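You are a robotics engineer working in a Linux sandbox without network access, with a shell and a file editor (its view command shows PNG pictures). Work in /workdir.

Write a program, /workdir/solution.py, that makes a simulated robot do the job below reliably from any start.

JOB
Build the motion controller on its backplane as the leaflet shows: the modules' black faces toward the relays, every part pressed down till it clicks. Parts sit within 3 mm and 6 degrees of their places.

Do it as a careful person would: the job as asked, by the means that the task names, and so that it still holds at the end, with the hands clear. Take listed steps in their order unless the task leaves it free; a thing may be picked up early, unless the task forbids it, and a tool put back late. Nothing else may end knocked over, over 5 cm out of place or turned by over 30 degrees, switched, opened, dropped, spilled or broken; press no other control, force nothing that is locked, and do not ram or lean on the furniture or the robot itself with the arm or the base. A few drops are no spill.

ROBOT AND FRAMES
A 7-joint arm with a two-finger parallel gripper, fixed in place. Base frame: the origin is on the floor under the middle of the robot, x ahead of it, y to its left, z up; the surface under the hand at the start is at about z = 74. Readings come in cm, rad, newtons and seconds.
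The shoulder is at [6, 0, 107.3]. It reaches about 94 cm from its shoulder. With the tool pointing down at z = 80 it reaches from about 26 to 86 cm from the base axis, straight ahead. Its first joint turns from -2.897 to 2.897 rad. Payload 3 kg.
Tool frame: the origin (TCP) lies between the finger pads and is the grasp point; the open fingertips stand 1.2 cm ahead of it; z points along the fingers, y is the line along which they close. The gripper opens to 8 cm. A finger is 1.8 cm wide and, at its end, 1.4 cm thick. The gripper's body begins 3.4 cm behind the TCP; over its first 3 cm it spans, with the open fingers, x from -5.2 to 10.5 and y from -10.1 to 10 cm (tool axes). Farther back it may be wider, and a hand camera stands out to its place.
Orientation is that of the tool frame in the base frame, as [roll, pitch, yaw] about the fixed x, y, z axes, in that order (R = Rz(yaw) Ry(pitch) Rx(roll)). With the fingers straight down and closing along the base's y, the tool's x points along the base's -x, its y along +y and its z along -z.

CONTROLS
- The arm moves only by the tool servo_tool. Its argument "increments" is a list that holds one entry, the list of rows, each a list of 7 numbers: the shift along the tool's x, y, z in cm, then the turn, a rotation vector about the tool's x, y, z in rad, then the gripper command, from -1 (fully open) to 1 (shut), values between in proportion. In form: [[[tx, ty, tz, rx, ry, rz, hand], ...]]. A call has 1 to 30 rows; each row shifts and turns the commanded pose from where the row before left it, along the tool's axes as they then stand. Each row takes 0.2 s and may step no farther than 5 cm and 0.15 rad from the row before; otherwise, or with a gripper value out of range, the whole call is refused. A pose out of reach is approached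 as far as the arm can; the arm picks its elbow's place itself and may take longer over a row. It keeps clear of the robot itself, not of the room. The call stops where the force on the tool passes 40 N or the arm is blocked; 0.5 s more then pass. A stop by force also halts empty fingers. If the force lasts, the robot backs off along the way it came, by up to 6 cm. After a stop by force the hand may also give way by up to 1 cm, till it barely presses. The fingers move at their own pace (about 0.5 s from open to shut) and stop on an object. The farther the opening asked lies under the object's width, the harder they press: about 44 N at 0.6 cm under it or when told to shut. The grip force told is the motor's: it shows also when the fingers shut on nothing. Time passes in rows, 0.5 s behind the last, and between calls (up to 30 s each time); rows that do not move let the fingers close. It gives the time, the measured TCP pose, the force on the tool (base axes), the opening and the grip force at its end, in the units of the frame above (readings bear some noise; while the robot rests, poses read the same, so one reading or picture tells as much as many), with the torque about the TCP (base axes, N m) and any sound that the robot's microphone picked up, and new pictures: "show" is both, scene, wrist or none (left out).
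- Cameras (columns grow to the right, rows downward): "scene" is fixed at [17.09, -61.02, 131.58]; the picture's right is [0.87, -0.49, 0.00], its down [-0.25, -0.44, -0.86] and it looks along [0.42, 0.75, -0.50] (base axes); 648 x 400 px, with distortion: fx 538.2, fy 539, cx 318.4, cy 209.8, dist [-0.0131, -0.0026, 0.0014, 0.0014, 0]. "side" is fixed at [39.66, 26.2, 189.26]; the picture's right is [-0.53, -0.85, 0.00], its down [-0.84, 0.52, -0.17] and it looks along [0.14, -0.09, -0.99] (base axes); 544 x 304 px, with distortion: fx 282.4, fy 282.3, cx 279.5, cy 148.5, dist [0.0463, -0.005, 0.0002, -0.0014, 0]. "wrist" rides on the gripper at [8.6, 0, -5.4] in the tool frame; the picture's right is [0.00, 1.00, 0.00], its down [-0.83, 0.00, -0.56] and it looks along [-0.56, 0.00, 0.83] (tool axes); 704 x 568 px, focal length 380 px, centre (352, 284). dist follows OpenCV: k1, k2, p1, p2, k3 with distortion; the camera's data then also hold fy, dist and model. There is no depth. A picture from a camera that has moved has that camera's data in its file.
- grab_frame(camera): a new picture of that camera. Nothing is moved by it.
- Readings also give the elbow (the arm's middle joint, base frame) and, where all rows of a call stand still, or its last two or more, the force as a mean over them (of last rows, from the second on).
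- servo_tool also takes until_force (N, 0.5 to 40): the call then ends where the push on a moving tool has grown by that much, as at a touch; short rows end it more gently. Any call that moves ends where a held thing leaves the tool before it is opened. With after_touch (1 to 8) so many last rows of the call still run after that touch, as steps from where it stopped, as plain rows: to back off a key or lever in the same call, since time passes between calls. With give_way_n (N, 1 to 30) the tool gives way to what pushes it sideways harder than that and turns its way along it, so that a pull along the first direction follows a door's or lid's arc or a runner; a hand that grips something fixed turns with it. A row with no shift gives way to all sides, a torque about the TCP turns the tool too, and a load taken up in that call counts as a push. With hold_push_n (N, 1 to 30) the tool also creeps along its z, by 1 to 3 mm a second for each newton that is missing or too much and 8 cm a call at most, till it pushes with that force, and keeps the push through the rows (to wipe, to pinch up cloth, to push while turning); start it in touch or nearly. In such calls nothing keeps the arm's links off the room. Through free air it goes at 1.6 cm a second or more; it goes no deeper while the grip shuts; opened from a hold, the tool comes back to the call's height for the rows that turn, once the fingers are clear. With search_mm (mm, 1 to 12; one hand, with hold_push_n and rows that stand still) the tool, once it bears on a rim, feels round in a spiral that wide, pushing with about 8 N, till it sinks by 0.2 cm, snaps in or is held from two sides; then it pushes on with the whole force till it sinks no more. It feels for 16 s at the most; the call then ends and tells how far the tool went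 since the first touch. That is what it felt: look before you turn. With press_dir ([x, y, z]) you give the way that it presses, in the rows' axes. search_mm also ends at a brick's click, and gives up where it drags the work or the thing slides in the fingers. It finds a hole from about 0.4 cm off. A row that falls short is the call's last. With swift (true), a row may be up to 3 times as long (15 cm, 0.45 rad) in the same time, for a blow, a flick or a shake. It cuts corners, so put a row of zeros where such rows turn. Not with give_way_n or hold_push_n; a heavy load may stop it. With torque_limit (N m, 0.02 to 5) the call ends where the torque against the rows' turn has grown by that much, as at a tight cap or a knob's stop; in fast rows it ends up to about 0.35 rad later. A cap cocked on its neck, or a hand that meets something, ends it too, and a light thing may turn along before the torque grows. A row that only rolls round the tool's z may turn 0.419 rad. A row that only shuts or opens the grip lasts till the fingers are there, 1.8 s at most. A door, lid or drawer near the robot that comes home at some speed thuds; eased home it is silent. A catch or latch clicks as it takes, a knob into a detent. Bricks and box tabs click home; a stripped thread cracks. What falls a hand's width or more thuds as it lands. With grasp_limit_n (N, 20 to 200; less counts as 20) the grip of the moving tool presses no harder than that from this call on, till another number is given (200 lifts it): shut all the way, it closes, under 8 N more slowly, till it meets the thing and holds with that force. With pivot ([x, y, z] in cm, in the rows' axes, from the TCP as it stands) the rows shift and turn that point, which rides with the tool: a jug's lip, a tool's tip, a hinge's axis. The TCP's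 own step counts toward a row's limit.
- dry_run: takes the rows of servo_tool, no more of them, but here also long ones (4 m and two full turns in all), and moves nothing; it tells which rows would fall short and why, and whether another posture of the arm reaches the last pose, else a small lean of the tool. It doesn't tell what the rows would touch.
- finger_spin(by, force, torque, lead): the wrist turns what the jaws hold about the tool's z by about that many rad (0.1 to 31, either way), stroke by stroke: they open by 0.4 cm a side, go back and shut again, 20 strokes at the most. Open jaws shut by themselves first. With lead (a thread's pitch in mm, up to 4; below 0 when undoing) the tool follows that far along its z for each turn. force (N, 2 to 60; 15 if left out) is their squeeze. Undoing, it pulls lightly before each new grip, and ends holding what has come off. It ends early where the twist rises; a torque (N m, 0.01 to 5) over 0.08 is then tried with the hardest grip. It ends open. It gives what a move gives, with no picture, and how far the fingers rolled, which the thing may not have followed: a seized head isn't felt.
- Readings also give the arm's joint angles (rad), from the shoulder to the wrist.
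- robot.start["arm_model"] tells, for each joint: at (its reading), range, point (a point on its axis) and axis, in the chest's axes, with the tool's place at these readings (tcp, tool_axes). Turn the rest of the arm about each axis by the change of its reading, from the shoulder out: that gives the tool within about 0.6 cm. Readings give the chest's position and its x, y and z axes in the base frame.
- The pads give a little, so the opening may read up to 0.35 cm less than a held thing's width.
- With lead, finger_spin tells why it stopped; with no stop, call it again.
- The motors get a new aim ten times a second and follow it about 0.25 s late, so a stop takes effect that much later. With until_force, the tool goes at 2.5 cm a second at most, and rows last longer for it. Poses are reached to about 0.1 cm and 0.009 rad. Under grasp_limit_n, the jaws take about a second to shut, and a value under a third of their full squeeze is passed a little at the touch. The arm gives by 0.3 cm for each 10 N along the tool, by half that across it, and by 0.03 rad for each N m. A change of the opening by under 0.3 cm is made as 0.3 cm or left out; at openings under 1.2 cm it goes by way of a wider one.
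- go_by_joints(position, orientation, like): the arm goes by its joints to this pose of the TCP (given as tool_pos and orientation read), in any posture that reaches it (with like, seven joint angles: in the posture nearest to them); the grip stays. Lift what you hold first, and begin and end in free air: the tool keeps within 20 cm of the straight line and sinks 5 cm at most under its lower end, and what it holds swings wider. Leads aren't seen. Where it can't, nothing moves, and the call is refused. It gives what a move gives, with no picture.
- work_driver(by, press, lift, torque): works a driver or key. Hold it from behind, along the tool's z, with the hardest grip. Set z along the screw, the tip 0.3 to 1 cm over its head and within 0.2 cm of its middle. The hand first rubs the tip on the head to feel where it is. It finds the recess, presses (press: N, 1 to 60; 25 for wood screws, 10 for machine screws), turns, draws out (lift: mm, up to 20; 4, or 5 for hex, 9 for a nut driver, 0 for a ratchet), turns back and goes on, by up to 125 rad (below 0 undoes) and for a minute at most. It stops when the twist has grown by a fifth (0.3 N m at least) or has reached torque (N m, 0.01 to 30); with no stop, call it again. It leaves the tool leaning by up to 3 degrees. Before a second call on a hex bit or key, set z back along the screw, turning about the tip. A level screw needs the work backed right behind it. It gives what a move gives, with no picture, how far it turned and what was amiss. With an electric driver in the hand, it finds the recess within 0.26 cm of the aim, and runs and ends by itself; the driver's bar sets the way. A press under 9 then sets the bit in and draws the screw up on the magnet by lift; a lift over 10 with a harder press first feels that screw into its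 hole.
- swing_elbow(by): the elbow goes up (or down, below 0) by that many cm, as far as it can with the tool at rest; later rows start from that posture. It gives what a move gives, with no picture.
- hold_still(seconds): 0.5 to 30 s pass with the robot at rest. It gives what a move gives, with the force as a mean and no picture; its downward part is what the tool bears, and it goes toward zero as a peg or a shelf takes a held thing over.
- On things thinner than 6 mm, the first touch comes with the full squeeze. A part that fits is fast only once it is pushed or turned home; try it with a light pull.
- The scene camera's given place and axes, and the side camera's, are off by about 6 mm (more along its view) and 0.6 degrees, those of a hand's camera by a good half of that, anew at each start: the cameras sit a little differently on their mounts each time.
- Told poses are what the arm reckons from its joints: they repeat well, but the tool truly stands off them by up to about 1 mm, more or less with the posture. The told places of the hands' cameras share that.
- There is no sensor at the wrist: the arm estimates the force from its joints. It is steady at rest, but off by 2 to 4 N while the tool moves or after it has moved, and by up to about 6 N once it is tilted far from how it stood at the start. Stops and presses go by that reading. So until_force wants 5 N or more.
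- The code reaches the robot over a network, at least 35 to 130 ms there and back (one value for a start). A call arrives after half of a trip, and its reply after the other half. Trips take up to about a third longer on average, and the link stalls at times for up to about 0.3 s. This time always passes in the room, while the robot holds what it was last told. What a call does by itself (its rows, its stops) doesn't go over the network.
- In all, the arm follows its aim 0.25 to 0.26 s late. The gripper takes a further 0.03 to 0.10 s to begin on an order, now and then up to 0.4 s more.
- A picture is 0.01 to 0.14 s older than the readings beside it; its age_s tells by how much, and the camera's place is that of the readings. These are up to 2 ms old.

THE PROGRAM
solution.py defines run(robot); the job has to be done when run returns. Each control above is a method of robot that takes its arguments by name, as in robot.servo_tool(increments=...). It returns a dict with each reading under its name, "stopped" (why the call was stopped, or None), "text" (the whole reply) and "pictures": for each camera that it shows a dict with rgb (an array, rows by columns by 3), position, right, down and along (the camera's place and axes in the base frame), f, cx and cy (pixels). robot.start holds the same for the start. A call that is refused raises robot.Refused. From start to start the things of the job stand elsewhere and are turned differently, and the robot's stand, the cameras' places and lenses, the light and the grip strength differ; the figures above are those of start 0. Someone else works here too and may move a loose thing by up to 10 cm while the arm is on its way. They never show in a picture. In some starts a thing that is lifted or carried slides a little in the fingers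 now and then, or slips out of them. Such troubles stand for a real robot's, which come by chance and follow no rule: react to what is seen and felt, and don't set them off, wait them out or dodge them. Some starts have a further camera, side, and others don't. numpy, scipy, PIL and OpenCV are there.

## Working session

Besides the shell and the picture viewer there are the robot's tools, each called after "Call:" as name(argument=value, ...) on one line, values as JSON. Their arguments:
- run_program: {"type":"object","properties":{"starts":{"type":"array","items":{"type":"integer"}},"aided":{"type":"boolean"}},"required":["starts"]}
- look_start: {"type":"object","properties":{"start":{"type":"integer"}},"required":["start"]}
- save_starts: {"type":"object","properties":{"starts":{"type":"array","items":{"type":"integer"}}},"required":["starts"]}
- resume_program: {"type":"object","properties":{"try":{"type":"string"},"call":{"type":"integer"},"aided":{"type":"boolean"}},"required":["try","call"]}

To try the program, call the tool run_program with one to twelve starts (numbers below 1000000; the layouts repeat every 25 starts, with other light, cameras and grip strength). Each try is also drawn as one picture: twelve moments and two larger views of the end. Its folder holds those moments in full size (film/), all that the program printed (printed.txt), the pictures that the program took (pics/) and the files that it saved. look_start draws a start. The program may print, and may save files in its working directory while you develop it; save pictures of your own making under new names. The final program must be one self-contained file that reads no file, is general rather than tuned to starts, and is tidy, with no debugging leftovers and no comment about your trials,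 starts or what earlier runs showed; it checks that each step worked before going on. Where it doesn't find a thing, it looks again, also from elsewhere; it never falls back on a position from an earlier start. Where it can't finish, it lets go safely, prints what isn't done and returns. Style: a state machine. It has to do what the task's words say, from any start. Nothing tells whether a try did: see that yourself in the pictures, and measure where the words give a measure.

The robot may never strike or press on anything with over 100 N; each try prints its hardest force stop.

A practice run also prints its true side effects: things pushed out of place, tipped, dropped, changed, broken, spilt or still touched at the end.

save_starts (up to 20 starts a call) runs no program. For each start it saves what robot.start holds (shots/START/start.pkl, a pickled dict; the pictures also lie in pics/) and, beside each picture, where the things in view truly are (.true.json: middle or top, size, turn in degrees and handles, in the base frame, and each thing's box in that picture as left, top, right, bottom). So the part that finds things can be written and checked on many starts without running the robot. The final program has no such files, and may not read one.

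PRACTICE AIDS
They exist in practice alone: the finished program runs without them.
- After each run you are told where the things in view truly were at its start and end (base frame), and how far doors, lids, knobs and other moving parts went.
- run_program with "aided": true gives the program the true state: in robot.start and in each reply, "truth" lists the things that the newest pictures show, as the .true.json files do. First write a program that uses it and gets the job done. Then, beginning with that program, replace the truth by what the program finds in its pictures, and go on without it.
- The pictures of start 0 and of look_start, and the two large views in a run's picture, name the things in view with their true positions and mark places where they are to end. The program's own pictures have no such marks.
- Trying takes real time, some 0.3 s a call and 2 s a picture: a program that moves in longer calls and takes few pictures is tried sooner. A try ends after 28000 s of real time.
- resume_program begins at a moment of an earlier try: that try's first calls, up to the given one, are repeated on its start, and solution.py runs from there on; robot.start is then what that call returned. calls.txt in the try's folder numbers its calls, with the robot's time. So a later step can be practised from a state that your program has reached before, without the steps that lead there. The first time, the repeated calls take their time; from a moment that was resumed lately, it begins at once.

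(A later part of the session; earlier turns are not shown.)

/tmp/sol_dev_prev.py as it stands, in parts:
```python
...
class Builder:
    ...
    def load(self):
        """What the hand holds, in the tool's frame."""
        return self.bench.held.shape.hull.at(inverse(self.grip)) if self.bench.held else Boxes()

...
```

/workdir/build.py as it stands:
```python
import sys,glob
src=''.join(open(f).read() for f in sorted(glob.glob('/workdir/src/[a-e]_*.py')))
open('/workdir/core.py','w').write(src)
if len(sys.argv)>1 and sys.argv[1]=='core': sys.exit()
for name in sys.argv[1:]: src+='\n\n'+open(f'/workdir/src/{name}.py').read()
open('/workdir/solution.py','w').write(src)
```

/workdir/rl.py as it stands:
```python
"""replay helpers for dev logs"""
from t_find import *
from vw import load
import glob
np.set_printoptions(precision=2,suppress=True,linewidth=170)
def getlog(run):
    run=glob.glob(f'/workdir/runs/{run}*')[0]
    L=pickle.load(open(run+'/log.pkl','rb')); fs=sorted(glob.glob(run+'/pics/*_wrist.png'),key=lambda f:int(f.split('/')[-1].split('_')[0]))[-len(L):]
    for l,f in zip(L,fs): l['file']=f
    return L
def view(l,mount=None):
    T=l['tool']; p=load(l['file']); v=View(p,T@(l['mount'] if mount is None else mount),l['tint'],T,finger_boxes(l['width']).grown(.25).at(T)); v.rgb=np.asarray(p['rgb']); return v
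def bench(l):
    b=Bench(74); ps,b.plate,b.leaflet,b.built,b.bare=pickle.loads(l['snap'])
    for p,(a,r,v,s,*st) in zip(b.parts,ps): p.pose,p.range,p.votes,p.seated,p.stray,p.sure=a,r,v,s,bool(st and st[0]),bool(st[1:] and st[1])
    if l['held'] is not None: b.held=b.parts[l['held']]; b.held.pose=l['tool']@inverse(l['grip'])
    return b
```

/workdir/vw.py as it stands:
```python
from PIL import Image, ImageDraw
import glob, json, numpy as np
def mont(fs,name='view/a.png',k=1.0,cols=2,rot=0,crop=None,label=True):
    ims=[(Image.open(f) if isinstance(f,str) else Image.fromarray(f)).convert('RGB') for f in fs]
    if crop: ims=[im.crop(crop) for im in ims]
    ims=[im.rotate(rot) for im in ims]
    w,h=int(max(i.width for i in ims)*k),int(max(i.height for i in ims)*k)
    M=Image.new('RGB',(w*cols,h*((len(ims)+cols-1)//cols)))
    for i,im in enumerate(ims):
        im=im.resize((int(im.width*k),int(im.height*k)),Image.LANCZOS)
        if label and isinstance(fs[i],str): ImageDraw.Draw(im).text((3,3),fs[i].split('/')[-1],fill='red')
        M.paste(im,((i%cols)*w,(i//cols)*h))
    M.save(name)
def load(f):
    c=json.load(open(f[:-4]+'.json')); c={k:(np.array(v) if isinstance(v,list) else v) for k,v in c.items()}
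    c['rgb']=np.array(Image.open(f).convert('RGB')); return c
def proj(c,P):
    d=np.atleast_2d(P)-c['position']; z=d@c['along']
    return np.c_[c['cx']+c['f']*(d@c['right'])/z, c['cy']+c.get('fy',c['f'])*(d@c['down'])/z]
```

Call:
resume_program(try="024_start128", call=117, aided=true)

```text
start 128: the program ran to its end; ended at 270 s after 13 calls; force stops 0; side effects: none; picture: runs/025_start128/film.png
truly, at the start (base frame, cm): supply module middle [67.8, 41.0, 75.9], turned -80.0 degrees; processor module middle [48.9, 47.0, 76.2], turned 90.0 degrees; input module middle [28.3, 31.4, 75.2], turned 28.0 degrees; output module middle [68.7, -15.6, 75.2], turned -172.0 degrees; safety module middle [34.6, 8.0, 75.2], turned 175.0 degrees; axis module middle [48.9, -13.1, 75.5], turned 174.0 degrees; terminal block middle [38.8, 18.2, 74.7], turned -5.0 degrees; memory block middle [66.3, 22.0, 74.7], turned -86.0 degrees; terminal block middle [42.5, 51.6, 74.7], turned 171.0 degrees; terminal block middle [74.3, -2.8, 74.7], turned -17.0 degrees; terminal block middle [64.1, 2.6, 74.7], turned -100.0 degrees; terminal block middle [61.2, -6.2, 74.7], turned -53.0 degrees; plug-in relay middle [37.7, 39.0, 75.1], turned -41.0 degrees; plug-in relay middle [40.5, 65.5, 75.1], turned -126.0 degrees; plug-in relay middle [59.4, 53.8, 75.1], turned 23.0 degrees; fuse carrier middle [81.5, 3.2, 74.7], turned -171.0 degrees
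truly, at the end (base frame, cm): supply module middle [58.7, 31.8, 78.2], turned -90.0 degrees; processor module middle [51.4, 47.2, 81.7], turned 1.0 degrees; input module middle [28.3, 31.4, 75.2], turned 28.0 degrees; output module middle [68.7, -15.6, 75.2], turned -172.0 degrees; safety module middle [34.6, 8.0, 75.2], turned 175.0 degrees; axis module middle [48.9, -13.1, 75.5], turned 174.0 degrees; terminal block middle [38.8, 18.2, 74.7], turned -5.0 degrees; memory block middle [66.3, 22.0, 74.7], turned -86.0 degrees; terminal block middle [42.5, 51.6, 74.7], turned 171.0 degrees; terminal block middle [74.3, -2.8, 74.7], turned -17.0 degrees; terminal block middle [64.1, 2.6, 74.7], turned -100.0 degrees; terminal block middle [61.2, -6.2, 74.7], turned -53.0 degrees; plug-in relay middle [37.7, 39.0, 75.1], turned -41.0 degrees; plug-in relay middle [40.5, 65.5, 75.1], turned -126.0 degrees; plug-in relay middle [59.4, 53.8, 75.1], turned 23.0 degrees; fuse carrier middle [81.5, 3.2, 74.7], turned -171.0 degrees
start [51.5, 46.03, 79.27] w 5.36 ff 39.2 F [-0.7, 0.4, 0.7] stopped in row 12: the force on the tool changed by as much as was asked; the commanded pose now lies on the row's line, as far along as the tool got None ([51.4, 46.0, 77.4], 1)
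open [51.5, 46.02, 79.26] w 7.76 ff 0.1 F [-0.4, 0.6, -0.6] None None ([51.4, 47.1, 77.5], 3)
rise1 [51.48, 46.01, 80.7] w 7.76 ff 0.0 F [1.9, -0.4, -3.7] None None ([51.4, 47.2, 78.9], 2)
rise2 [51.43, 45.98, 82.2] w 7.76 ff 0.0 F [-0.6, -0.1, -2.0] None None ([51.4, 47.1, 80.4], 2)
wait [51.45, 45.99, 82.21] w 7.76 ff 0.1 F [-0.6, -0.1, -1.8] None None ([51.4, 47.2, 80.4], 2)
open8 [51.45, 45.99, 82.21] w 7.76 ff 0.0 F [-0.6, -0.1, -1.8] None None ([51.4, 47.2, 80.4], 2)
rise3 [51.54, 45.94, 83.69] w 7.76 ff 0.1 F [1.1, 0.3, -3.6] None None ([51.4, 47.2, 81.8], 0)
```

```bash
cd /workdir; export OMP_NUM_THREADS=1 OPENBLAS_NUM_THREADS=1; cat > /tmp/sd.py <<'E'
from rl import *
import collections
errs=[]
for d in sorted(glob.glob('runs/021*')+glob.glob('runs/016*')+glob.glob('runs/018*')):
    L=pickle.load(open(d+'/log.pkl','rb'))
    for l in L:
        if l['state']!='APPROACH' or l['focus'] is None or not l['truth']: continue
        b=bench(l); p=b.parts[l['focus']]
        if p.pose is None or not p.sure or p.range<1e9: continue
        tr=[t for t in l['truth'] if np.allclose(t['size'],p.shape.size,atol=.11)]
        if not tr: continue
        t=min(tr,key=lambda t:np.linalg.norm(t['centre']-p.middle)); e=np.linalg.norm(t['centre']-p.middle)
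        errs.append(e)
        if e>.55: print(d[5:],l['call'],p.shape.name,p.up,p.middle,np.array(t['centre'])-p.middle,t.get('tilt'))
print(len(errs),np.percentile(errs,[50,90,99]))
E
./py /tmp/sd.py
```

```text
016_start19 305 output module [-1. -0. -0.] [63.3   9.57 75.23] [ 0.3   0.63 -0.03] 90
016_start19 1195 fuse carrier [1. 0. 0.] [68.95  6.74 74.73] [ 0.75  0.06 -0.03] 90
016_start19 1293 fuse carrier [1. 0. 0.] [67.83  6.85 74.73] [-8.53 19.65  1.67] 0
016_start19 1306 fuse carrier [0. 0. 1.] [68.95  6.74 75.58] [-9.65 19.76  0.82] 0
016_start20 973 fuse carrier [1. 0. 0.] [70.87 -3.45 74.73] [-25.77 -13.75  -0.03] 90
016_start20 984 fuse carrier [1. 0. 0.] [70.51 -3.01 74.73] [-25.41 -14.19  -0.03] 90
016_start20 996 fuse carrier [0. 0. 1.] [70.51 -3.01 75.58] [-25.41 -14.19  -0.88] 90
016_start21 1292 fuse carrier [1. 0. 0.] [78.99  4.01 74.73] [-23.29   7.79   1.67] 0
016_start21 1314 fuse carrier [1. 0. 0.] [72.14  4.6  74.73] [-16.44   7.2    1.67] 0
016_start21 1326 fuse carrier [1. 0. 0.] [ 68.46 -15.07  74.73] [-12.76  26.87   1.67] 0
016_start21 1338 fuse carrier [0. 0. 1.] [ 68.46 -15.07  75.58] [-12.76  26.87   0.82] 0
016_start23 334 axis module [0. 0. 1.] [ 49.51 -52.05  77.33] [-0.71 -0.25  0.07] 0
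016_start23 1138 fuse carrier [-1. -0. -0.] [ 58.64 -48.31  74.68] [-7.94 15.11  1.72] 0
016_start23 1149 fuse carrier [-1. -0. -0.] [ 41.51 -52.04  74.68] [ 9.19 18.84  1.72] 0
016_start23 1160 fuse carrier [0. 0. 1.] [ 41.51 -52.04  75.53] [ 9.19 18.84  0.87] 0
016_start24 508 memory block [1. 0. 0.] [50.53 30.99 74.73] [ 0.37  0.61 -0.03] 90
016_start24 1032 relay [0. 1. 0.] [52.53 28.99 75.42] [-0.33  0.61 -0.02] 90
016_start24 1134 fuse carrier [1. 0. 0.] [ 56.53 -37.01  74.72] [-0.83 38.81  1.68] 0
016_start24 1146 fuse carrier [0. 0. 1.] [ 56.53 -37.01  75.57] [-0.83 38.81  0.83] 0
018_start109 665 relay [1. 0. 0.] [ 35.53 -34.1   75.19] [-0.33  0.6  -0.09] 90
018_start109 715 fuse carrier [1. 0. 0.] [ 48.46 -49.45  74.79] [ 8.54  9.05 -0.09] 90
018_start109 727 fuse carrier [0. 0. 1.] [ 47.54 -48.09  75.64] [ 9.46  7.69 -0.94] 90
021_start112 774 fuse carrier [0. 0. 1.] [66.46 -3.02 75.56] [-10.76  14.82   0.84] 0
021_start113 338 blue terminal block [1. 0. 0.] [57.41 41.98 74.71] [-0.41 -0.38 -0.01] 90
021_start113 796 fuse carrier [1. 0. 0.] [ 49.45 -18.02  74.71] [ 1.25 24.82  1.69] 2
021_start113 808 fuse carrier [0. 0. 1.] [ 53.46 -22.02  75.56] [-2.76 28.82  0.84] 2
021_start114 714 fuse carrier [1. 0. 0.] [ 43.79 -14.24  74.71] [ 31.71 -24.36  -0.01] 90
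021_start114 726 fuse carrier [1. 0. 0.] [ 43.4  -24.07  74.71] [ 32.1  -14.53  -0.01] 90
021_start114 737 fuse carrier [0. 0. 1.] [ 49.38 -30.08  75.56] [26.12 -8.52 -0.86] 90
021_start115 42 supply module [1. 0. 0.] [ 70.42 -29.19  75.85] [-2.42 -9.61  0.05] 90
021_start115 872 fuse carrier [1. 0. 0.] [ 38.7  -51.19  74.65] [6.7  4.89 0.05] 90
021_start115 884 fuse carrier [0. 0. 1.] [ 39.45 -52.99  75.5 ] [ 5.95  6.69 -0.8 ] 90
021_start116 791 fuse carrier [1. 0. 0.] [ 72.51 -27.38  74.68] [1.99 5.48 0.02] 90
021_start116 802 fuse carrier [1. 0. 0.] [70.49  4.03 74.68] [  4.01 -25.93   0.02] 90
021_start116 813 fuse carrier [0. 0. 1.] [70.49  8.03 75.53] [  4.01 -29.93  -0.83] 90
021_start117 44 supply module [1. 0. 0.] [71.17 34.93 75.94] [-8.07  1.67 -0.04] 90
021_start117 755 fuse carrier [1. 0. 0.] [40.62 -3.78 74.74] [15.08  5.58  1.66] 0
021_start117 766 fuse carrier [1. 0. 0.] [ 50.46 -17.    74.74] [ 5.24 18.8   1.66] 0
021_start117 777 fuse carrier [0. 0. 1.] [ 58.45 -19.01  75.59] [-2.75 20.81  0.81] 0
021_start118 279 fuse carrier [1. 0. 0.] [78.82  2.27 74.73] [-29.12  -9.37  -0.03] 90
021_start118 798 fuse carrier [0. 0. 1.] [ 69.49 -10.04  75.58] [-19.79   2.94  -0.88] 90
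021_start119 365 memory block [1. 0. 0.] [42.12 53.38 74.67] [-0.32 -0.88  0.03] 90
021_start119 760 fuse carrier [1. 0. 0.] [64.68 -0.39 74.66] [-5.28 26.89  1.74] 4
021_start119 772 fuse carrier [0. 0. 1.] [66.1  -1.8  75.51] [-6.7  28.3   0.89] 4
021_start119 795 fuse carrier [0. 0. 1.] [67.53 13.75 75.51] [-8.13 12.75  0.89] 4
021_start119 803 fuse carrier [-1. -0. -0.] [64.64 14.66 74.66] [-5.24 11.84  1.74] 4
021_start119 815 fuse carrier [-1. -0. -0.] [68.94 12.34 74.66] [-9.54 14.16  1.74] 4
021_start119 827 fuse carrier [0. 0. 1.] [68.94 12.34 75.51] [-9.54 14.16  0.89] 4
021_start120 762 fuse carrier [1. 0. 0.] [70.83 -3.44 74.7 ] [-15.13  15.24   1.7 ] 0
021_start120 771 fuse carrier [1. 0. 0.] [70.48 -3.01 74.7 ] [-14.78  14.81   1.7 ] 0
021_start120 783 fuse carrier [0. 0. 1.] [70.48 -3.01 75.55] [-14.78  14.81   0.85] 0
021_start121 307 blue terminal block [1. 0. 0.] [36.23 34.15 74.7 ] [ 4.97 -4.05 -0.  ] 90
021_start121 722 fuse carrier [1. 0. 0.] [75.12  6.47 74.7 ] [-19.42   5.33   1.7 ] 0
021_start121 733 fuse carrier [1. 0. 0.] [68.49 -5.03 74.7 ] [-12.79  16.83   1.7 ] 0
021_start121 745 fuse carrier [0. 0. 1.] [66.49 -5.03 75.55] [-10.79  16.83   0.85] 0
021_start122 882 fuse carrier [0. 0. 1.] [49.1  30.78 75.6 ] [-8.1   8.22 -0.9 ] 90
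021_start123 811 fuse carrier [1. 0. 0.] [ 58.64 -48.3   74.72] [-7.94 15.1   1.68] 0
021_start123 831 fuse carrier [1. 0. 0.] [ 61.15 -45.16  74.72] [-10.45  11.96   1.68] 0
021_start123 843 fuse carrier [0. 0. 1.] [ 45.48 -50.01  75.57] [ 5.22 16.81  0.83] 0
021_start123 884 fuse carrier [1. 0. 0.] [ 47.49 -48.02  74.72] [ 3.21 14.82  1.68] 0
021_start123 894 fuse carrier [0. 0. 1.] [ 45.48 -50.01  75.57] [ 5.22 16.81  0.83] 0
947 [ 0.1   0.28 29.11]
```

```bash
cd /workdir; cat > /tmp/m.py <<'E'
from vw import *
import os
fs=sorted(glob.glob('runs/025_start128/film/*.png')); print(fs, os.listdir('runs/025_start128'))
im=Image.open('runs/025_start128/film.png'); print(im.size)
im.crop((712,720,1208,1000)).resize((1240,700),Image.LANCZOS).save('view/a.png')
E
./py /tmp/m.py
```

```text
['runs/025_start128/film/00_0s.png', 'runs/025_start128/film/01_23s.png', 'runs/025_start128/film/02_54s.png', 'runs/025_start128/film/03_79s.png', 'runs/025_start128/film/04_103s.png', 'runs/025_start128/film/05_129s.png', 'runs/025_start128/film/06_156s.png', 'runs/025_start128/film/07_193s.png', 'runs/025_start128/film/08_238s.png', 'runs/025_start128/film/09_263s.png', 'runs/025_start128/film/10_268s.png', 'runs/025_start128/film/11_270s.png'] ['film', 'calls.txt', 'solution.py', 'printed.txt', 'pics', 'film.png']
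(1280, 1000)
```

View /workdir/view/a.png

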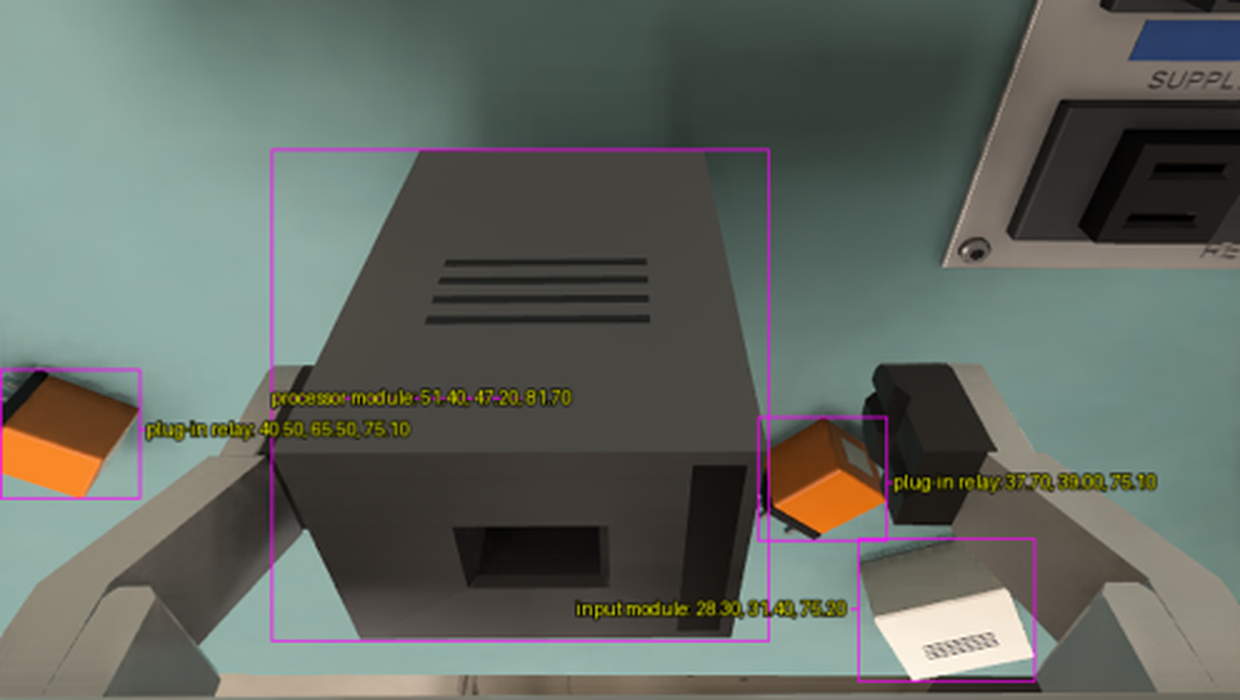

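```bash
cd /workdir; cat > solution.py <<'E'
import numpy as np
def run(robot):
    def tell(tag, r):
        t=[t for t in robot.grab_frame(camera='scene')['truth'] if 'processor' in t['name']]
        print(tag, r['tool_pos'], 'w', r['width'], 'ff', r['finger_force'], 'F', r['wrist_force'], r['stopped'], r.get('heard'), t and (t[0]['centre'], t[0].get('tilt')))
    def go(tag, dz, w, n=1, **k):
        tell(tag, robot.servo_tool(increments=[[[0,0,-dz/n,0,0,0,1-w/4]]*n], show='none', **k))
    go('open',0,7.8); go('rise',3,7.8,2); go('down',-3.3,7.8,11,until_force=6); go('rise',3,7.8,2)
    go('down',-3.3,7.8,11,until_force=6); go('shut',0,0); go('open',0,7.8); go('rise',3,7.8,2)
E
```

```text
(no output)
```

Call:
resume_program(try="024_start128", call=117, aided=true)

```text
start 128: the program ran to its end; ended at 276 s after 16 calls; force stops 0; side effects: none; picture: runs/026_start128/film.png
truly, at the start (base frame, cm): supply module middle [67.8, 41.0, 75.9], turned -80.0 degrees; processor module middle [48.9, 47.0, 76.2], turned 90.0 degrees; input module middle [28.3, 31.4, 75.2], turned 28.0 degrees; output module middle [68.7, -15.6, 75.2], turned -172.0 degrees; safety module middle [34.6, 8.0, 75.2], turned 175.0 degrees; axis module middle [48.9, -13.1, 75.5], turned 174.0 degrees; terminal block middle [38.8, 18.2, 74.7], turned -5.0 degrees; memory block middle [66.3, 22.0, 74.7], turned -86.0 degrees; terminal block middle [42.5, 51.6, 74.7], turned 171.0 degrees; terminal block middle [74.3, -2.8, 74.7], turned -17.0 degrees; terminal block middle [64.1, 2.6, 74.7], turned -100.0 degrees; terminal block middle [61.2, -6.2, 74.7], turned -53.0 degrees; plug-in relay middle [37.7, 39.0, 75.1], turned -41.0 degrees; plug-in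 relay middle [40.5, 65.5, 75.1], turned -126.0 degrees; plug-in relay middle [59.4, 53.8, 75.1], turned 23.0 degrees; fuse carrier middle [81.5, 3.2, 74.7], turned -171.0 degrees
truly, at the end (base frame, cm): supply module middle [58.7, 31.8, 78.2], turned -90.0 degrees; processor module middle [52.0, 46.1, 77.4], turned 3.0 degrees; input module middle [28.3, 31.4, 75.2], turned 28.0 degrees; output module middle [68.7, -15.6, 75.2], turned -172.0 degrees; safety module middle [34.6, 8.0, 75.2], turned 175.0 degrees; axis module middle [48.9, -13.1, 75.5], turned 174.0 degrees; terminal block middle [38.8, 18.2, 74.7], turned -5.0 degrees; memory block middle [66.3, 22.0, 74.7], turned -86.0 degrees; terminal block middle [42.5, 51.6, 74.7], turned 171.0 degrees; terminal block middle [74.3, -2.8, 74.7], turned -17.0 degrees; terminal block middle [64.1, 2.6, 74.7], turned -100.0 degrees; terminal block middle [61.2, -6.2, 74.7], turned -53.0 degrees; plug-in relay middle [37.7, 39.0, 75.1], turned -41.0 degrees; plug-in relay middle [40.5, 65.5, 75.1], turned -126.0 degrees; plug-in relay middle [59.4, 53.8, 75.1], turned 23.0 degrees; fuse carrier middle [81.5, 3.2, 74.7], turned -171.0 degrees
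open [51.5, 46.02, 79.26] w 7.76 ff 0.1 F [0.2, 0.9, -0.7] None None ([51.4, 47.1, 77.5], 3)
rise [51.47, 46.03, 82.19] w 7.76 ff 0.0 F [1.5, -0.3, -4.8] None None ([51.4, 47.2, 80.4], 2)
down [51.52, 46.05, 79.27] w 7.76 ff 0.1 F [-0.5, -0.7, -0.9] stopped in row 11: the force on the tool changed by as much as was asked; the commanded pose now lies on the row's line, as far along as the tool got None ([51.4, 47.2, 77.5], 2)
rise [51.44, 45.96, 82.19] w 7.76 ff 0.1 F [-0.2, -0.4, -4.1] None None ([51.4, 47.2, 80.3], 0)
down [51.47, 46.01, 78.91] w 7.76 ff 0.1 F [1.0, -0.5, -1.7] None None ([52.0, 47.1, 77.3], 0)
shut [51.46, 46.03, 78.96] w 5.44 ff 38.6 F [0.5, -1.2, -1.6] None None ([52.0, 46.1, 77.3], 0)
open [51.46, 46.03, 78.96] w 7.84 ff 0.0 F [0.5, -1.3, -1.7] None None ([52.0, 46.1, 77.4], 0)
rise [51.45, 45.92, 81.92] w 7.84 ff 0.0 F [0.8, -0.2, -2.2] None None ([52.0, 46.1, 77.4], 0)
```

```bash
cd /workdir; python3 build.py dev
```

```text
(no output)
```

Call:
run_program(starts=[136,137,138,139,140,141,142,143,144,145,146,147], aided=true)

```text
start 136: the program ran to its end; ended at 2165 s after 962 calls; force stops 0; side effects: none; picture: runs/027_start136/film.png
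truly, at the start (base frame, cm): supply module middle [38.8, 20.0, 75.9], turned -133.0 degrees; processor module middle [77.4, 35.9, 76.2], turned -29.0 degrees; input module middle [55.9, 52.0, 75.2], turned -141.0 degrees; output module middle [45.4, -20.7, 75.2], turned 101.0 degrees; safety module middle [51.8, -10.8, 75.2], turned 108.0 degrees; axis module middle [57.5, -19.4, 75.5], turned -7.0 degrees; terminal block middle [67.0, -5.0, 74.7], turned -175.0 degrees; memory block middle [67.8, 29.0, 74.7], turned -157.0 degrees; terminal block middle [64.7, 57.7, 74.7], turned 45.0 degrees; terminal block middle [58.9, -8.2, 74.7], turned -152.0 degrees; terminal block middle [68.4, 12.8, 74.7], turned 172.0 degrees; terminal block middle [40.3, 7.6, 74.7], turned 37.0 degrees; plug-in relay middle [50.0, 41.7, 75.1], turned -174.0 degrees; plug-in relay middle [65.1, 37.1, 75.1], turned -79.0 degrees; plug-in relay middle [67.0, 21.8, 75.1], turned -118.0 degrees; fuse carrier middle [42.7, -11.4, 74.7], turned -124.0 degrees
truly, at the end (base frame, cm): supply module middle [58.7, 21.8, 78.2], turned -90.0 degrees; processor module middle [58.7, 16.7, 78.2], turned -90.0 degrees; input module middle [58.7, 12.3, 78.2], turned -90.0 degrees; output module middle [58.7, 8.9, 78.2], turned -90.0 degrees; safety module middle [58.7, 5.5, 78.2], turned -90.0 degrees; axis module middle [58.7, 1.8, 78.2], turned -91.0 degrees; terminal block middle [58.7, 21.8, 82.0], turned -90.0 degrees; memory block middle [58.7, 16.7, 82.0], turned -90.0 degrees; terminal block middle [58.7, 12.3, 82.0], turned -90.0 degrees; terminal block middle [58.7, 8.9, 82.0], turned 89.0 degrees; terminal block middle [58.7, 5.5, 82.0], turned -90.0 degrees; terminal block middle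 [58.7, 1.8, 82.0], turned -91.0 degrees; plug-in relay middle [50.7, 17.4, 77.0], turned -89.0 degrees; plug-in relay middle [50.6, 12.8, 77.0], turned -90.0 degrees; plug-in relay middle [50.7, 22.0, 77.0], turned 91.0 degrees; fuse carrier middle [50.7, 6.8, 76.4], turned -90.0 degrees
All parts are in their seats.

start 137: the program ran to its end; ended at 1787 s after 832 calls; force stops 0; side effects: none; picture: runs/027_start137/film.png
truly, at the start (base frame, cm): supply module middle [39.5, 15.7, 75.9], turned 86.0 degrees; processor module middle [74.0, 51.8, 76.2], turned -109.0 degrees; input module middle [62.9, 48.4, 75.2], turned -139.0 degrees; output module middle [73.9, 13.7, 75.2], turned -90.0 degrees; safety module middle [41.4, -5.8, 75.2], turned 53.0 degrees; axis module middle [51.2, -1.4, 75.5], turned -58.0 degrees; terminal block middle [46.6, 18.6, 74.7], turned 129.0 degrees; memory block middle [76.1, 29.3, 74.7], turned 150.0 degrees; terminal block middle [48.7, 46.5, 74.7], turned 7.0 degrees; terminal block middle [68.0, -23.4, 74.7], turned -55.0 degrees; terminal block middle [58.8, -20.1, 74.7], turned -49.0 degrees; terminal block middle [71.2, -8.2, 74.7], turned 93.0 degrees; plug-in relay middle [66.4, 37.9, 75.1], turned -52.0 degrees; plug-in relay middle [76.4, 35.2, 75.1], turned 42.0 degrees; plug-in relay middle [38.5, 30.2, 75.1], turned 92.0 degrees; fuse carrier middle [50.5, 7.6, 74.7], turned 67.0 degrees
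truly, at the end (base frame, cm): supply module middle [63.7, 26.8, 78.2], turned -90.0 degrees; processor module middle [63.7, 21.7, 78.2], turned -90.0 degrees; input module middle [63.7, 17.3, 78.2], turned -90.0 degrees; output module middle [63.7, 13.9, 78.2], turned -90.0 degrees; safety module middle [63.7, 10.5, 78.2], turned -90.0 degrees; axis module middle [63.7, 6.8, 78.2], turned -90.0 degrees; terminal block middle [63.7, 26.8, 82.0], turned 90.0 degrees; memory block middle [63.7, 21.7, 82.0], turned -90.0 degrees; terminal block middle [63.7, 17.3, 82.0], turned -90.0 degrees; terminal block middle [63.7, 13.9, 82.0], turned -91.0 degrees; terminal block middle [63.7, 10.5, 82.0], turned 90.0 degrees; terminal block middle [63.7, 6.8, 82.0], turned -90.0 degrees; plug-in relay middle [55.7, 22.3, 77.0], turned -89.0 degrees; plug-in relay middle [55.7, 17.7, 77.0], turned -91.0 degrees; plug-in relay middle [55.7, 27.0, 77.0], turned -90.0 degrees; fuse carrier middle [55.7, 11.8, 76.4], turned -90.0 degrees
All parts are in their seats.

start 138: the program ran to its end; ended at 2002 s after 916 calls; force stops 0; side effects: none; picture: runs/027_start138/film.png
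truly, at the start (base frame, cm): supply module middle [58.4, 29.9, 75.9], turned 9.0 degrees; processor module middle [39.3, 29.2, 76.2], turned -90.0 degrees; input module middle [59.4, 43.5, 75.2], turned -147.0 degrees; output module middle [81.3, -20.6, 75.2], turned -6.0 degrees; safety module middle [70.4, 26.1, 75.2], turned -5.0 degrees; axis module middle [61.0, -16.7, 75.5], turned 72.0 degrees; terminal block middle [79.8, 34.1, 74.7], turned -82.0 degrees; memory block middle [70.3, 40.2, 74.7], turned 155.0 degrees; terminal block middle [51.3, 35.0, 74.7], turned -25.0 degrees; terminal block middle [34.3, 12.2, 74.7], turned -89.0 degrees; terminal block middle [50.1, -17.5, 74.7], turned 143.0 degrees; terminal block middle [68.5, -13.3, 74.7], turned 47.0 degrees; plug-in relay middle [69.1, 9.8, 76.1], turned 163.0 degrees; plug-in relay middle [69.3, 17.4, 75.1], turned -91.0 degrees; plug-in relay middle [44.7, 39.9, 75.1], turned 25.0 degrees; fuse carrier middle [41.9, 4.6, 74.7], turned 151.0 degrees
truly, at the end (base frame, cm): supply module middle [58.7, 21.8, 78.2], turned -90.0 degrees; processor module middle [58.7, 16.7, 78.2], turned -90.0 degrees; input module middle [58.7, 12.3, 78.2], turned -90.0 degrees; output module middle [58.7, 8.9, 78.2], turned -90.0 degrees; safety module middle [58.7, 5.5, 78.2], turned -90.0 degrees; axis module middle [58.7, 1.8, 78.2], turned -90.0 degrees; terminal block middle [58.7, 21.8, 82.0], turned -90.0 degrees; memory block middle [58.7, 16.7, 82.0], turned 90.0 degrees; terminal block middle [58.7, 12.3, 82.0], turned -90.0 degrees; terminal block middle [58.7, 8.9, 82.0], turned -90.0 degrees; terminal block middle [58.7, 5.5, 82.0], turned -90.0 degrees; terminal block middle [58.7, 1.8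, 82.0], turned -90.0 degrees; plug-in relay middle [50.7, 17.4, 77.0], turned -89.0 degrees; plug-in relay middle [50.7, 12.8, 77.0], turned -88.0 degrees; plug-in relay middle [50.7, 22.0, 77.0], turned 92.0 degrees; fuse carrier middle [50.7, 6.8, 76.4], turned -90.0 degrees
All parts are in their seats.

start 139: the program ran to its end; ended at 1689 s after 799 calls; force stops 1, the hardest at 40 N; side effects: none; picture: runs/027_start139/film.png
truly, at the start (base frame, cm): supply module middle [71.9, 40.9, 75.9], turned -62.0 degrees; processor module middle [68.4, 28.0, 76.2], turned -105.0 degrees; input module middle [59.1, 23.7, 75.2], turned -109.0 degrees; output module middle [34.3, -6.5, 75.2], turned 73.0 degrees; safety module middle [67.3, -20.6, 75.2], turned 149.0 degrees; axis module middle [54.8, -22.4, 75.5], turned 67.0 degrees; terminal block middle [71.6, 8.8, 74.7], turned 146.0 degrees; memory block middle [71.2, 0.0, 74.7], turned -97.0 degrees; terminal block middle [54.0, 48.1, 74.7], turned 169.0 degrees; terminal block middle [66.0, -32.6, 74.7], turned -65.0 degrees; terminal block middle [45.2, -21.6, 74.7], turned 29.0 degrees; terminal block middle [72.1, -13.0, 74.7], turned 15.0 degrees; plug-in relay middle [39.6, 12.4, 75.1], turned 73.0 degrees; plug-in relay middle [41.4, 20.7, 75.1], turned 40.0 degrees; plug-in relay middle [39.7, 2.9, 75.1], turned -164.0 degrees; fuse carrier middle [75.5, -38.6, 74.7], turned 138.0 degrees
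truly, at the end (base frame, cm): supply module middle [58.7, 11.8, 78.2], turned -90.0 degrees; processor module middle [58.7, 6.7, 78.2], turned -90.0 degrees; input module middle [58.7, 2.3, 78.2], turned -90.0 degrees; output module middle [58.7, -1.1, 78.2], turned -90.0 degrees; safety module middle [58.7, -4.5, 78.2], turned -90.0 degrees; axis module middle [58.7, -8.2, 78.2], turned -90.0 degrees; terminal block middle [58.7, 11.8, 82.0], turned -90.0 degrees; memory block middle [58.7, 6.7, 82.0], turned -90.0 degrees; terminal block middle [58.7, 2.3, 82.0], turned -91.0 degrees; terminal block middle [58.7, -1.1, 82.0], turned -90.0 degrees; terminal block middle [58.7, -4.5, 82.0], turned -90.0 degrees; terminal block middle [58.7, -8.2, 82.0], turned -90.0 degrees; plug-in relay middle [50.7, 2.8, 77.0], turned -90.0 degrees; plug-in relay middle [50.7, 12.0, 77.0], turned -90.0 degrees; plug-in relay middle [50.8, 7.4, 77.0], turned -90.0 degrees; fuse carrier middle [50.7, -7.7, 76.4], turned -90.0 degrees
All parts are in their seats.

start 140: the program ran to its end; ended at 1710 s after 817 calls; force stops 0; side effects: none; picture: runs/027_start140/film.png
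truly, at the start (base frame, cm): supply module middle [70.5, -29.2, 75.9], turned 92.0 degrees; processor module middle [68.6, 5.8, 76.2], turned 88.0 degrees; input module middle [38.3, 4.1, 75.2], turned 3.0 degrees; output module middle [33.6, -27.3, 75.2], turned 147.0 degrees; safety module middle [69.0, -50.8, 75.2], turned 151.0 degrees; axis module middle [57.4, -44.4, 75.5], turned -145.0 degrees; terminal block middle [67.7, -21.5, 74.7], turned -92.0 degrees; memory block middle [70.4, -13.2, 74.7], turned 57.0 degrees; terminal block middle [54.2, 17.8, 74.7], turned 98.0 degrees; terminal block middle [35.1, -36.7, 74.7], turned -60.0 degrees; terminal block middle [37.0, -44.2, 74.7], turned 169.0 degrees; terminal block middle [60.1, -52.2, 74.7], turned -148.0 degrees; plug-in relay middle [43.7, -30.8, 75.1], turned -179.0 degrees; plug-in relay middle [47.7, -2.7, 75.1], turned 152.0 degrees; plug-in relay middle [56.1, -0.5, 75.1], turned 1.0 degrees; fuse carrier middle [45.4, -46.3, 74.7], turned -1.0 degrees
truly, at the end (base frame, cm): supply module middle [58.7, -13.2, 78.2], turned -90.0 degrees; processor module middle [58.7, -18.3, 78.2], turned -90.0 degrees; input module middle [58.7, -22.7, 78.2], turned -90.0 degrees; output module middle [58.7, -26.1, 78.2], turned -90.0 degrees; safety module middle [58.7, -29.5, 78.2], turned -90.0 degrees; axis module middle [58.7, -33.2, 78.2], turned -90.0 degrees; terminal block middle [58.7, -13.2, 82.0], turned 90.0 degrees; memory block middle [58.7, -18.3, 82.0], turned 90.0 degrees; terminal block middle [58.7, -22.7, 82.0], turned -90.0 degrees; terminal block middle [58.7, -26.1, 82.0], turned -90.0 degrees; terminal block middle [58.7, -29.5, 82.0], turned -90.0 degrees; terminal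 block middle [58.7, -33.2, 82.0], turned 90.0 degrees; plug-in relay middle [50.7, -22.2, 77.0], turned -89.0 degrees; plug-in relay middle [50.7, -17.6, 77.0], turned -90.0 degrees; plug-in relay middle [50.7, -13.0, 77.1], turned -89.0 degrees; fuse carrier middle [50.7, -32.8, 76.4], turned -90.0 degrees
All parts are in their seats.

start 141: the program ran to its end; ended at 1708 s after 802 calls; force stops 0; side effects: none; picture: runs/027_start141/film.png
truly, at the start (base frame, cm): supply module middle [73.4, 10.9, 75.9], turned -82.0 degrees; processor module middle [56.4, 7.0, 76.2], turned 38.0 degrees; input module middle [46.6, 19.6, 75.2], turned 102.0 degrees; output module middle [46.9, -19.9, 75.2], turned 66.0 degrees; safety module middle [56.2, -46.0, 75.2], turned -97.0 degrees; axis module middle [76.5, -35.3, 75.5], turned -59.0 degrees; terminal block middle [77.8, 1.1, 74.7], turned 16.0 degrees; memory block middle [41.8, -11.0, 74.7], turned -37.0 degrees; terminal block middle [76.1, -8.9, 74.7], turned 141.0 degrees; terminal block middle [58.8, -1.3, 74.7], turned 20.0 degrees; terminal block middle [65.2, -59.8, 74.7], turned 120.0 degrees; terminal block middle [69.9, -43.5, 74.7], turned -75.0 degrees; plug-in relay middle [53.5, -36.6, 75.1], turned 81.0 degrees; plug-in relay middle [74.4, -16.4, 75.1], turned 168.0 degrees; plug-in relay middle [60.5, 17.0, 75.1], turned 40.0 degrees; fuse carrier middle [74.5, -21.9, 74.7], turned 49.0 degrees
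truly, at the end (base frame, cm): supply module middle [63.7, -8.2, 78.2], turned -90.0 degrees; processor module middle [63.7, -13.3, 78.2], turned -90.0 degrees; input module middle [63.7, -17.7, 78.2], turned -90.0 degrees; output module middle [63.7, -21.1, 78.2], turned -90.0 degrees; safety module middle [63.7, -24.5, 78.2], turned -90.0 degrees; axis module middle [63.7, -28.2, 78.2], turned -90.0 degrees; terminal block middle [63.7, -8.2, 82.0], turned -90.0 degrees; memory block middle [63.7, -13.3, 82.0], turned -90.0 degrees; terminal block middle [63.7, -17.7, 82.0], turned -90.0 degrees; terminal block middle [63.7, -21.1, 82.0], turned -89.0 degrees; terminal block middle [63.7, -24.5, 82.0], turned -90.0 degrees; terminal block middle [63.7, -28.2, 82.0], turned 90.0 degrees; plug-in relay middle [55.7, -17.2, 77.0], turned -90.0 degrees; plug-in relay middle [55.7, -12.6, 77.0], turned 90.0 degrees; plug-in relay middle [55.7, -8.0, 77.0], turned 90.0 degrees; fuse carrier middle [55.7, -27.8, 76.4], turned 90.0 degrees
All parts are in their seats.

start 142: the program ran to its end; ended at 1676 s after 778 calls; force stops 1, the hardest at 40 N; side effects: none; picture: runs/027_start142/film.png
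truly, at the start (base frame, cm): supply module middle [71.2, 34.9, 75.9], turned -1.0 degrees; processor module middle [74.4, 19.1, 76.2], turned -110.0 degrees; input module middle [59.8, 47.4, 75.2], turned 34.0 degrees; output module middle [49.8, -11.2, 75.2], turned -20.0 degrees; safety module middle [43.6, 5.2, 75.2], turned 144.0 degrees; axis module middle [72.9, -17.5, 75.5], turned -121.0 degrees; terminal block middle [56.6, 29.8, 74.7], turned -139.0 degrees; memory block middle [43.5, 20.3, 74.7], turned 36.0 degrees; terminal block middle [50.6, 39.1, 74.7], turned 121.0 degrees; terminal block middle [77.2, -1.0, 74.7], turned -60.0 degrees; terminal block middle [75.9, -6.6, 74.7], turned -114.0 degrees; terminal block middle [63.1, -15.9, 74.7], turned 34.0 degrees; plug-in relay middle [77.7, 28.7, 75.1], turned -1.0 degrees; plug-in relay middle [69.9, 26.9, 75.1], turned 148.0 degrees; plug-in relay middle [50.3, 12.6, 75.1], turned 109.0 degrees; fuse carrier middle [56.7, -25.8, 74.7], turned -52.0 degrees
truly, at the end (base frame, cm): supply module middle [63.7, 16.8, 78.2], turned -90.0 degrees; processor module middle [63.7, 11.7, 78.2], turned -90.0 degrees; input module middle [63.7, 7.3, 78.2], turned -90.0 degrees; output module middle [63.7, 3.9, 78.2], turned -91.0 degrees; safety module middle [63.7, 0.5, 78.2], turned -90.0 degrees; axis module middle [63.7, -3.2, 78.2], turned -91.0 degrees; terminal block middle [63.7, 16.8, 82.0], turned 90.0 degrees; memory block middle [63.7, 11.7, 82.0], turned 89.0 degrees; terminal block middle [63.7, 7.3, 82.0], turned 90.0 degrees; terminal block middle [63.7, 3.9, 82.0], turned -91.0 degrees; terminal block middle [63.7, 0.5, 82.0], turned -90.0 degrees; terminal block middle [63.7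, -3.2, 82.0], turned -90.0 degrees; plug-in relay middle [55.7, 12.4, 77.0], turned -89.0 degrees; plug-in relay middle [55.7, 17.0, 77.0], turned -91.0 degrees; plug-in relay middle [55.7, 7.7, 77.0], turned -89.0 degrees; fuse carrier middle [55.7, 1.8, 76.4], turned -90.0 degrees
All parts are in their seats.

start 143: the program ran to its end; ended at 1760 s after 800 calls; force stops 0; side effects: none; picture: runs/027_start143/film.png
truly, at the start (base frame, cm): supply module middle [63.2, 52.4, 75.9], turned 98.0 degrees; processor module middle [50.1, 17.7, 76.2], turned -133.0 degrees; input module middle [60.8, 64.4, 75.2], turned -49.0 degrees; output module middle [67.7, -9.4, 75.2], turned -156.0 degrees; safety module middle [66.3, -19.0, 75.2], turned -33.0 degrees; axis module middle [45.7, 3.2, 75.5], turned 26.0 degrees; terminal block middle [79.2, 10.4, 74.7], turned 14.0 degrees; memory block middle [79.5, 16.7, 74.7], turned 43.0 degrees; terminal block middle [77.4, 25.4, 74.7], turned -67.0 degrees; terminal block middle [68.4, -0.8, 74.7], turned 9.0 degrees; terminal block middle [90.2, -13.7, 74.7], turned 82.0 degrees; terminal block middle [78.8, -13.6, 74.7], turned 93.0 degrees; plug-in relay middle [57.6, 42.3, 75.1], turned -112.0 degrees; plug-in relay middle [80.6, 37.6, 75.1], turned 82.0 degrees; plug-in relay middle [47.5, 34.6, 75.1], turned 65.0 degrees; fuse carrier middle [49.7, -7.1, 74.7], turned 46.0 degrees
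truly, at the end (base frame, cm): supply module middle [68.7, 31.8, 78.2], turned -90.0 degrees; processor module middle [68.7, 26.7, 78.2], turned -90.0 degrees; input module middle [68.7, 22.3, 78.2], turned -90.0 degrees; output module middle [68.7, 18.9, 78.2], turned -90.0 degrees; safety module middle [68.7, 15.5, 78.2], turned -90.0 degrees; axis module middle [68.7, 11.8, 78.2], turned -90.0 degrees; terminal block middle [68.7, 31.8, 82.0], turned 90.0 degrees; memory block middle [68.7, 26.7, 82.0], turned 90.0 degrees; terminal block middle [68.7, 22.3, 82.0], turned 90.0 degrees; terminal block middle [68.7, 18.9, 82.0], turned 90.0 degrees; terminal block middle [68.7, 15.5, 82.0], turned -89.0 degrees; terminal block middle [68.7, 11.8, 82.0], turned -90.0 degrees; plug-in relay middle [60.7, 27.4, 77.0], turned -90.0 degrees; plug-in relay middle [60.8, 22.8, 77.0], turned -90.0 degrees; plug-in relay middle [60.7, 32.0, 77.0], turned -89.0 degrees; fuse carrier middle [60.7, 12.2, 76.4], turned -89.0 degrees
All parts are in their seats.

start 144: the program ran to its end; ended at 1720 s after 808 calls; force stops 0; side effects: none; picture: runs/027_start144/film.png
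truly, at the start (base frame, cm): supply module middle [44.2, 56.5, 75.9], turned -19.0 degrees; processor module middle [48.7, 24.2, 76.2], turned 39.0 degrees; input module middle [23.8, 65.4, 75.2], turned -8.0 degrees; output module middle [62.3, 8.1, 75.2], turned -178.0 degrees; safety module middle [76.4, 12.7, 75.2], turned -114.0 degrees; axis module middle [82.9, 19.4, 75.5], turned -25.0 degrees; terminal block middle [43.4, 67.3, 74.7], turned -50.0 degrees; memory block middle [61.6, 55.5, 74.7], turned -12.0 degrees; terminal block middle [41.8, 43.1, 74.7], turned 76.0 degrees; terminal block middle [92.3, 11.5, 74.7], turned 88.0 degrees; terminal block middle [73.4, 38.7, 74.7], turned -99.0 degrees; terminal block middle [82.2, 32.4, 74.7], turned 96.0 degrees; plug-in relay middle [55.9, 19.7, 75.1], turned -13.0 degrees; plug-in relay middle [20.3, 43.4, 75.1], turned 42.0 degrees; plug-in relay middle [38.6, 37.0, 75.1], turned 29.0 degrees; fuse carrier middle [74.6, 21.7, 74.7], turned -45.0 degrees
truly, at the end (base frame, cm): supply module middle [54.4, 42.8, 78.2], turned -45.0 degrees; processor module middle [58.0, 39.2, 78.2], turned -45.0 degrees; input module middle [61.1, 36.1, 78.2], turned -45.0 degrees; output module middle [63.5, 33.7, 78.2], turned -45.0 degrees; safety module middle [65.9, 31.3, 78.2], turned -45.0 degrees; axis module middle [68.5, 28.7, 78.2], turned -45.0 degrees; terminal block middle [54.4, 42.8, 82.0], turned -45.0 degrees; memory block middle [58.0, 39.2, 82.0], turned -45.0 degrees; terminal block middle [61.1, 36.1, 82.0], turned -45.0 degrees; terminal block middle [63.5, 33.7, 82.0], turned -45.0 degrees; terminal block middle [65.9, 31.3, 82.0], turned 136.0 degrees; terminal block middle [68.5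, 28.7, 82.0], turned -45.0 degrees; plug-in relay middle [55.1, 30.8, 77.0], turned -45.0 degrees; plug-in relay middle [48.6, 37.3, 77.0], turned 136.0 degrees; plug-in relay middle [51.9, 34.0, 77.0], turned 135.0 degrees; fuse carrier middle [59.3, 26.5, 76.4], turned 135.0 degrees
All parts are in their seats.

start 145: the program ran to its end; ended at 1928 s after 881 calls; force stops 0; side effects: none; picture: runs/027_start145/film.png
truly, at the start (base frame, cm): supply module middle [74.2, 20.4, 75.9], turned 91.0 degrees; processor module middle [57.4, 49.8, 76.2], turned -143.0 degrees; input module middle [43.7, 41.2, 75.2], turned 126.0 degrees; output module middle [66.6, -22.0, 75.2], turned -45.0 degrees; safety module middle [54.5, -18.0, 75.2], turned -128.0 degrees; axis module middle [63.1, -8.1, 75.5], turned 110.0 degrees; terminal block middle [65.7, 37.0, 74.7], turned -128.0 degrees; memory block middle [54.4, 36.9, 74.7], turned 101.0 degrees; terminal block middle [44.4, 22.4, 74.7], turned 68.0 degrees; terminal block middle [75.1, -15.5, 74.7], turned 18.0 degrees; terminal block middle [76.4, 11.6, 74.7], turned -122.0 degrees; terminal block middle [48.0, -0.3, 74.7], turned 20.0 degrees; plug-in relay middle [44.2, 58.6, 75.1], turned 70.0 degrees; plug-in relay middle [38.7, 17.6, 75.1], turned 109.0 degrees; plug-in relay middle [72.7, 39.6, 75.1], turned -13.0 degrees; fuse carrier middle [41.0, -9.6, 74.7], turned -71.0 degrees
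truly, at the end (base frame, cm): supply module middle [63.7, 26.8, 78.2], turned -90.0 degrees; processor module middle [63.7, 21.7, 78.2], turned -89.0 degrees; input module middle [63.7, 17.3, 78.2], turned -90.0 degrees; output module middle [63.7, 13.9, 78.2], turned -90.0 degrees; safety module middle [63.7, 10.5, 78.2], turned -90.0 degrees; axis module middle [63.7, 6.8, 78.2], turned -90.0 degrees; terminal block middle [63.7, 26.8, 82.0], turned -90.0 degrees; memory block middle [63.7, 21.7, 82.0], turned -89.0 degrees; terminal block middle [63.7, 17.3, 82.0], turned -90.0 degrees; terminal block middle [63.7, 13.9, 82.0], turned -91.0 degrees; terminal block middle [63.7, 10.5, 82.0], turned -90.0 degrees; terminal block middle [63.7, 6.8, 82.0], turned -90.0 degrees; plug-in relay middle [55.7, 17.8, 77.0], turned -89.0 degrees; plug-in relay middle [55.7, 27.0, 77.0], turned -90.0 degrees; plug-in relay middle [55.7, 22.4, 77.0], turned -89.0 degrees; fuse carrier middle [55.7, 11.8, 76.4], turned -90.0 degrees
All parts are in their seats.

start 146: the program ran to its end; ended at 1857 s after 857 calls; force stops 0; side effects: none; picture: runs/027_start146/film.png
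truly, at the start (base frame, cm): supply module middle [43.5, 18.5, 75.9], turned 113.0 degrees; processor module middle [60.6, 42.0, 76.2], turned 138.0 degrees; input module middle [75.4, 15.3, 75.2], turned -15.0 degrees; output module middle [84.3, -3.7, 75.2], turned 139.0 degrees; safety module middle [64.0, -10.2, 75.2], turned -38.0 degrees; axis module middle [63.4, -21.8, 75.5], turned -171.0 degrees; terminal block middle [36.2, 34.2, 74.7], turned 93.0 degrees; memory block middle [56.8, 54.0, 74.7], turned 109.0 degrees; terminal block middle [73.1, 28.9, 74.7], turned 1.0 degrees; terminal block middle [77.0, -14.9, 74.7], turned -59.0 degrees; terminal block middle [33.1, -1.6, 74.7], turned -102.0 degrees; terminal block middle [51.5, -4.2, 74.7], turned -171.0 degrees; plug-in relay middle [45.9, 35.4, 75.1], turned 138.0 degrees; plug-in relay middle [70.5, 37.2, 75.1], turned 52.0 degrees; plug-in relay middle [71.2, 49.9, 75.1], turned 74.0 degrees; fuse carrier middle [45.1, 7.6, 74.7], turned 102.0 degrees
truly, at the end (base frame, cm): supply module middle [63.7, 26.8, 78.2], turned -90.0 degrees; processor module middle [63.7, 21.7, 78.2], turned -90.0 degrees; input module middle [63.7, 17.3, 78.2], turned -90.0 degrees; output module middle [63.7, 13.9, 78.2], turned -90.0 degrees; safety module middle [63.7, 10.5, 78.2], turned -90.0 degrees; axis module middle [63.7, 6.8, 78.2], turned -90.0 degrees; terminal block middle [63.7, 26.8, 82.0], turned 90.0 degrees; memory block middle [63.7, 21.7, 82.0], turned 90.0 degrees; terminal block middle [63.7, 17.3, 82.0], turned -89.0 degrees; terminal block middle [63.7, 13.9, 82.0], turned 90.0 degrees; terminal block middle [63.7, 10.5, 82.0], turned -91.0 degrees; terminal block middle [63.7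, 6.8, 82.0], turned -90.0 degrees; plug-in relay middle [55.7, 27.0, 77.0], turned -89.0 degrees; plug-in relay middle [55.7, 22.4, 77.0], turned 91.0 degrees; plug-in relay middle [55.7, 17.8, 77.0], turned -89.0 degrees; fuse carrier middle [55.7, 11.8, 76.4], turned -90.0 degrees
All parts are in their seats.

start 147: the program ran to its end; ended at 1742 s after 822 calls; force stops 1, the hardest at 40 N; side effects: none; picture: runs/027_start147/film.png
truly, at the start (base frame, cm): supply module middle [17.8, 53.3, 75.9], turned -15.0 degrees; processor module middle [33.8, 79.6, 76.2], turned 80.0 degrees; input module middle [26.3, 71.1, 75.2], turned -64.0 degrees; output module middle [74.3, 41.4, 75.2], turned -75.0 degrees; safety module middle [29.3, 38.9, 75.2], turned 58.0 degrees; axis module middle [61.9, 37.9, 75.5], turned -123.0 degrees; terminal block middle [39.8, 74.5, 74.7], turned -49.0 degrees; memory block middle [54.6, 63.5, 74.7], turned -120.0 degrees; terminal block middle [13.2, 83.9, 74.7], turned -136.0 degrees; terminal block middle [61.2, 58.3, 74.7], turned 82.0 degrees; terminal block middle [31.6, 49.2, 74.7], turned -155.0 degrees; terminal block middle [64.7, 24.0, 74.7], turned 163.0 degrees; plug-in relay middle [13.8, 71.1, 75.1], turned 115.0 degrees; plug-in relay middle [47.6, 68.8, 75.1], turned -130.0 degrees; plug-in relay middle [22.6, 64.4, 75.1], turned -65.0 degrees; fuse carrier middle [43.8, 29.4, 74.7], turned 145.0 degrees
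truly, at the end (base frame, cm): supply module middle [40.2, 64.0, 78.2], turned -45.0 degrees; processor module middle [43.8, 60.4, 78.2], turned -45.0 degrees; input module middle [46.9, 57.3, 78.2], turned -45.0 degrees; output module middle [49.3, 54.9, 78.2], turned -45.0 degrees; safety module middle [51.7, 52.5, 78.2], turned -45.0 degrees; axis module middle [54.4, 49.9, 78.2], turned -45.0 degrees; terminal block middle [40.2, 64.0, 82.0], turned 135.0 degrees; memory block middle [43.8, 60.4, 82.0], turned -45.0 degrees; terminal block middle [46.9, 57.3, 82.0], turned -45.0 degrees; terminal block middle [49.3, 54.9, 82.0], turned -45.0 degrees; terminal block middle [51.7, 52.5, 82.0], turned -45.0 degrees; terminal block middle [54.4, 49.9, 82.0], turned 135.0 degrees; plug-in relay middle [40.9, 52.0, 77.0], turned -46.0 degrees; plug-in relay middle [34.4, 58.5, 77.0], turned -44.0 degrees; plug-in relay middle [37.6, 55.2, 77.0], turned -45.0 degrees; fuse carrier middle [48.4, 44.5, 76.4], turned -45.0 degrees
All parts are in their seats.
```

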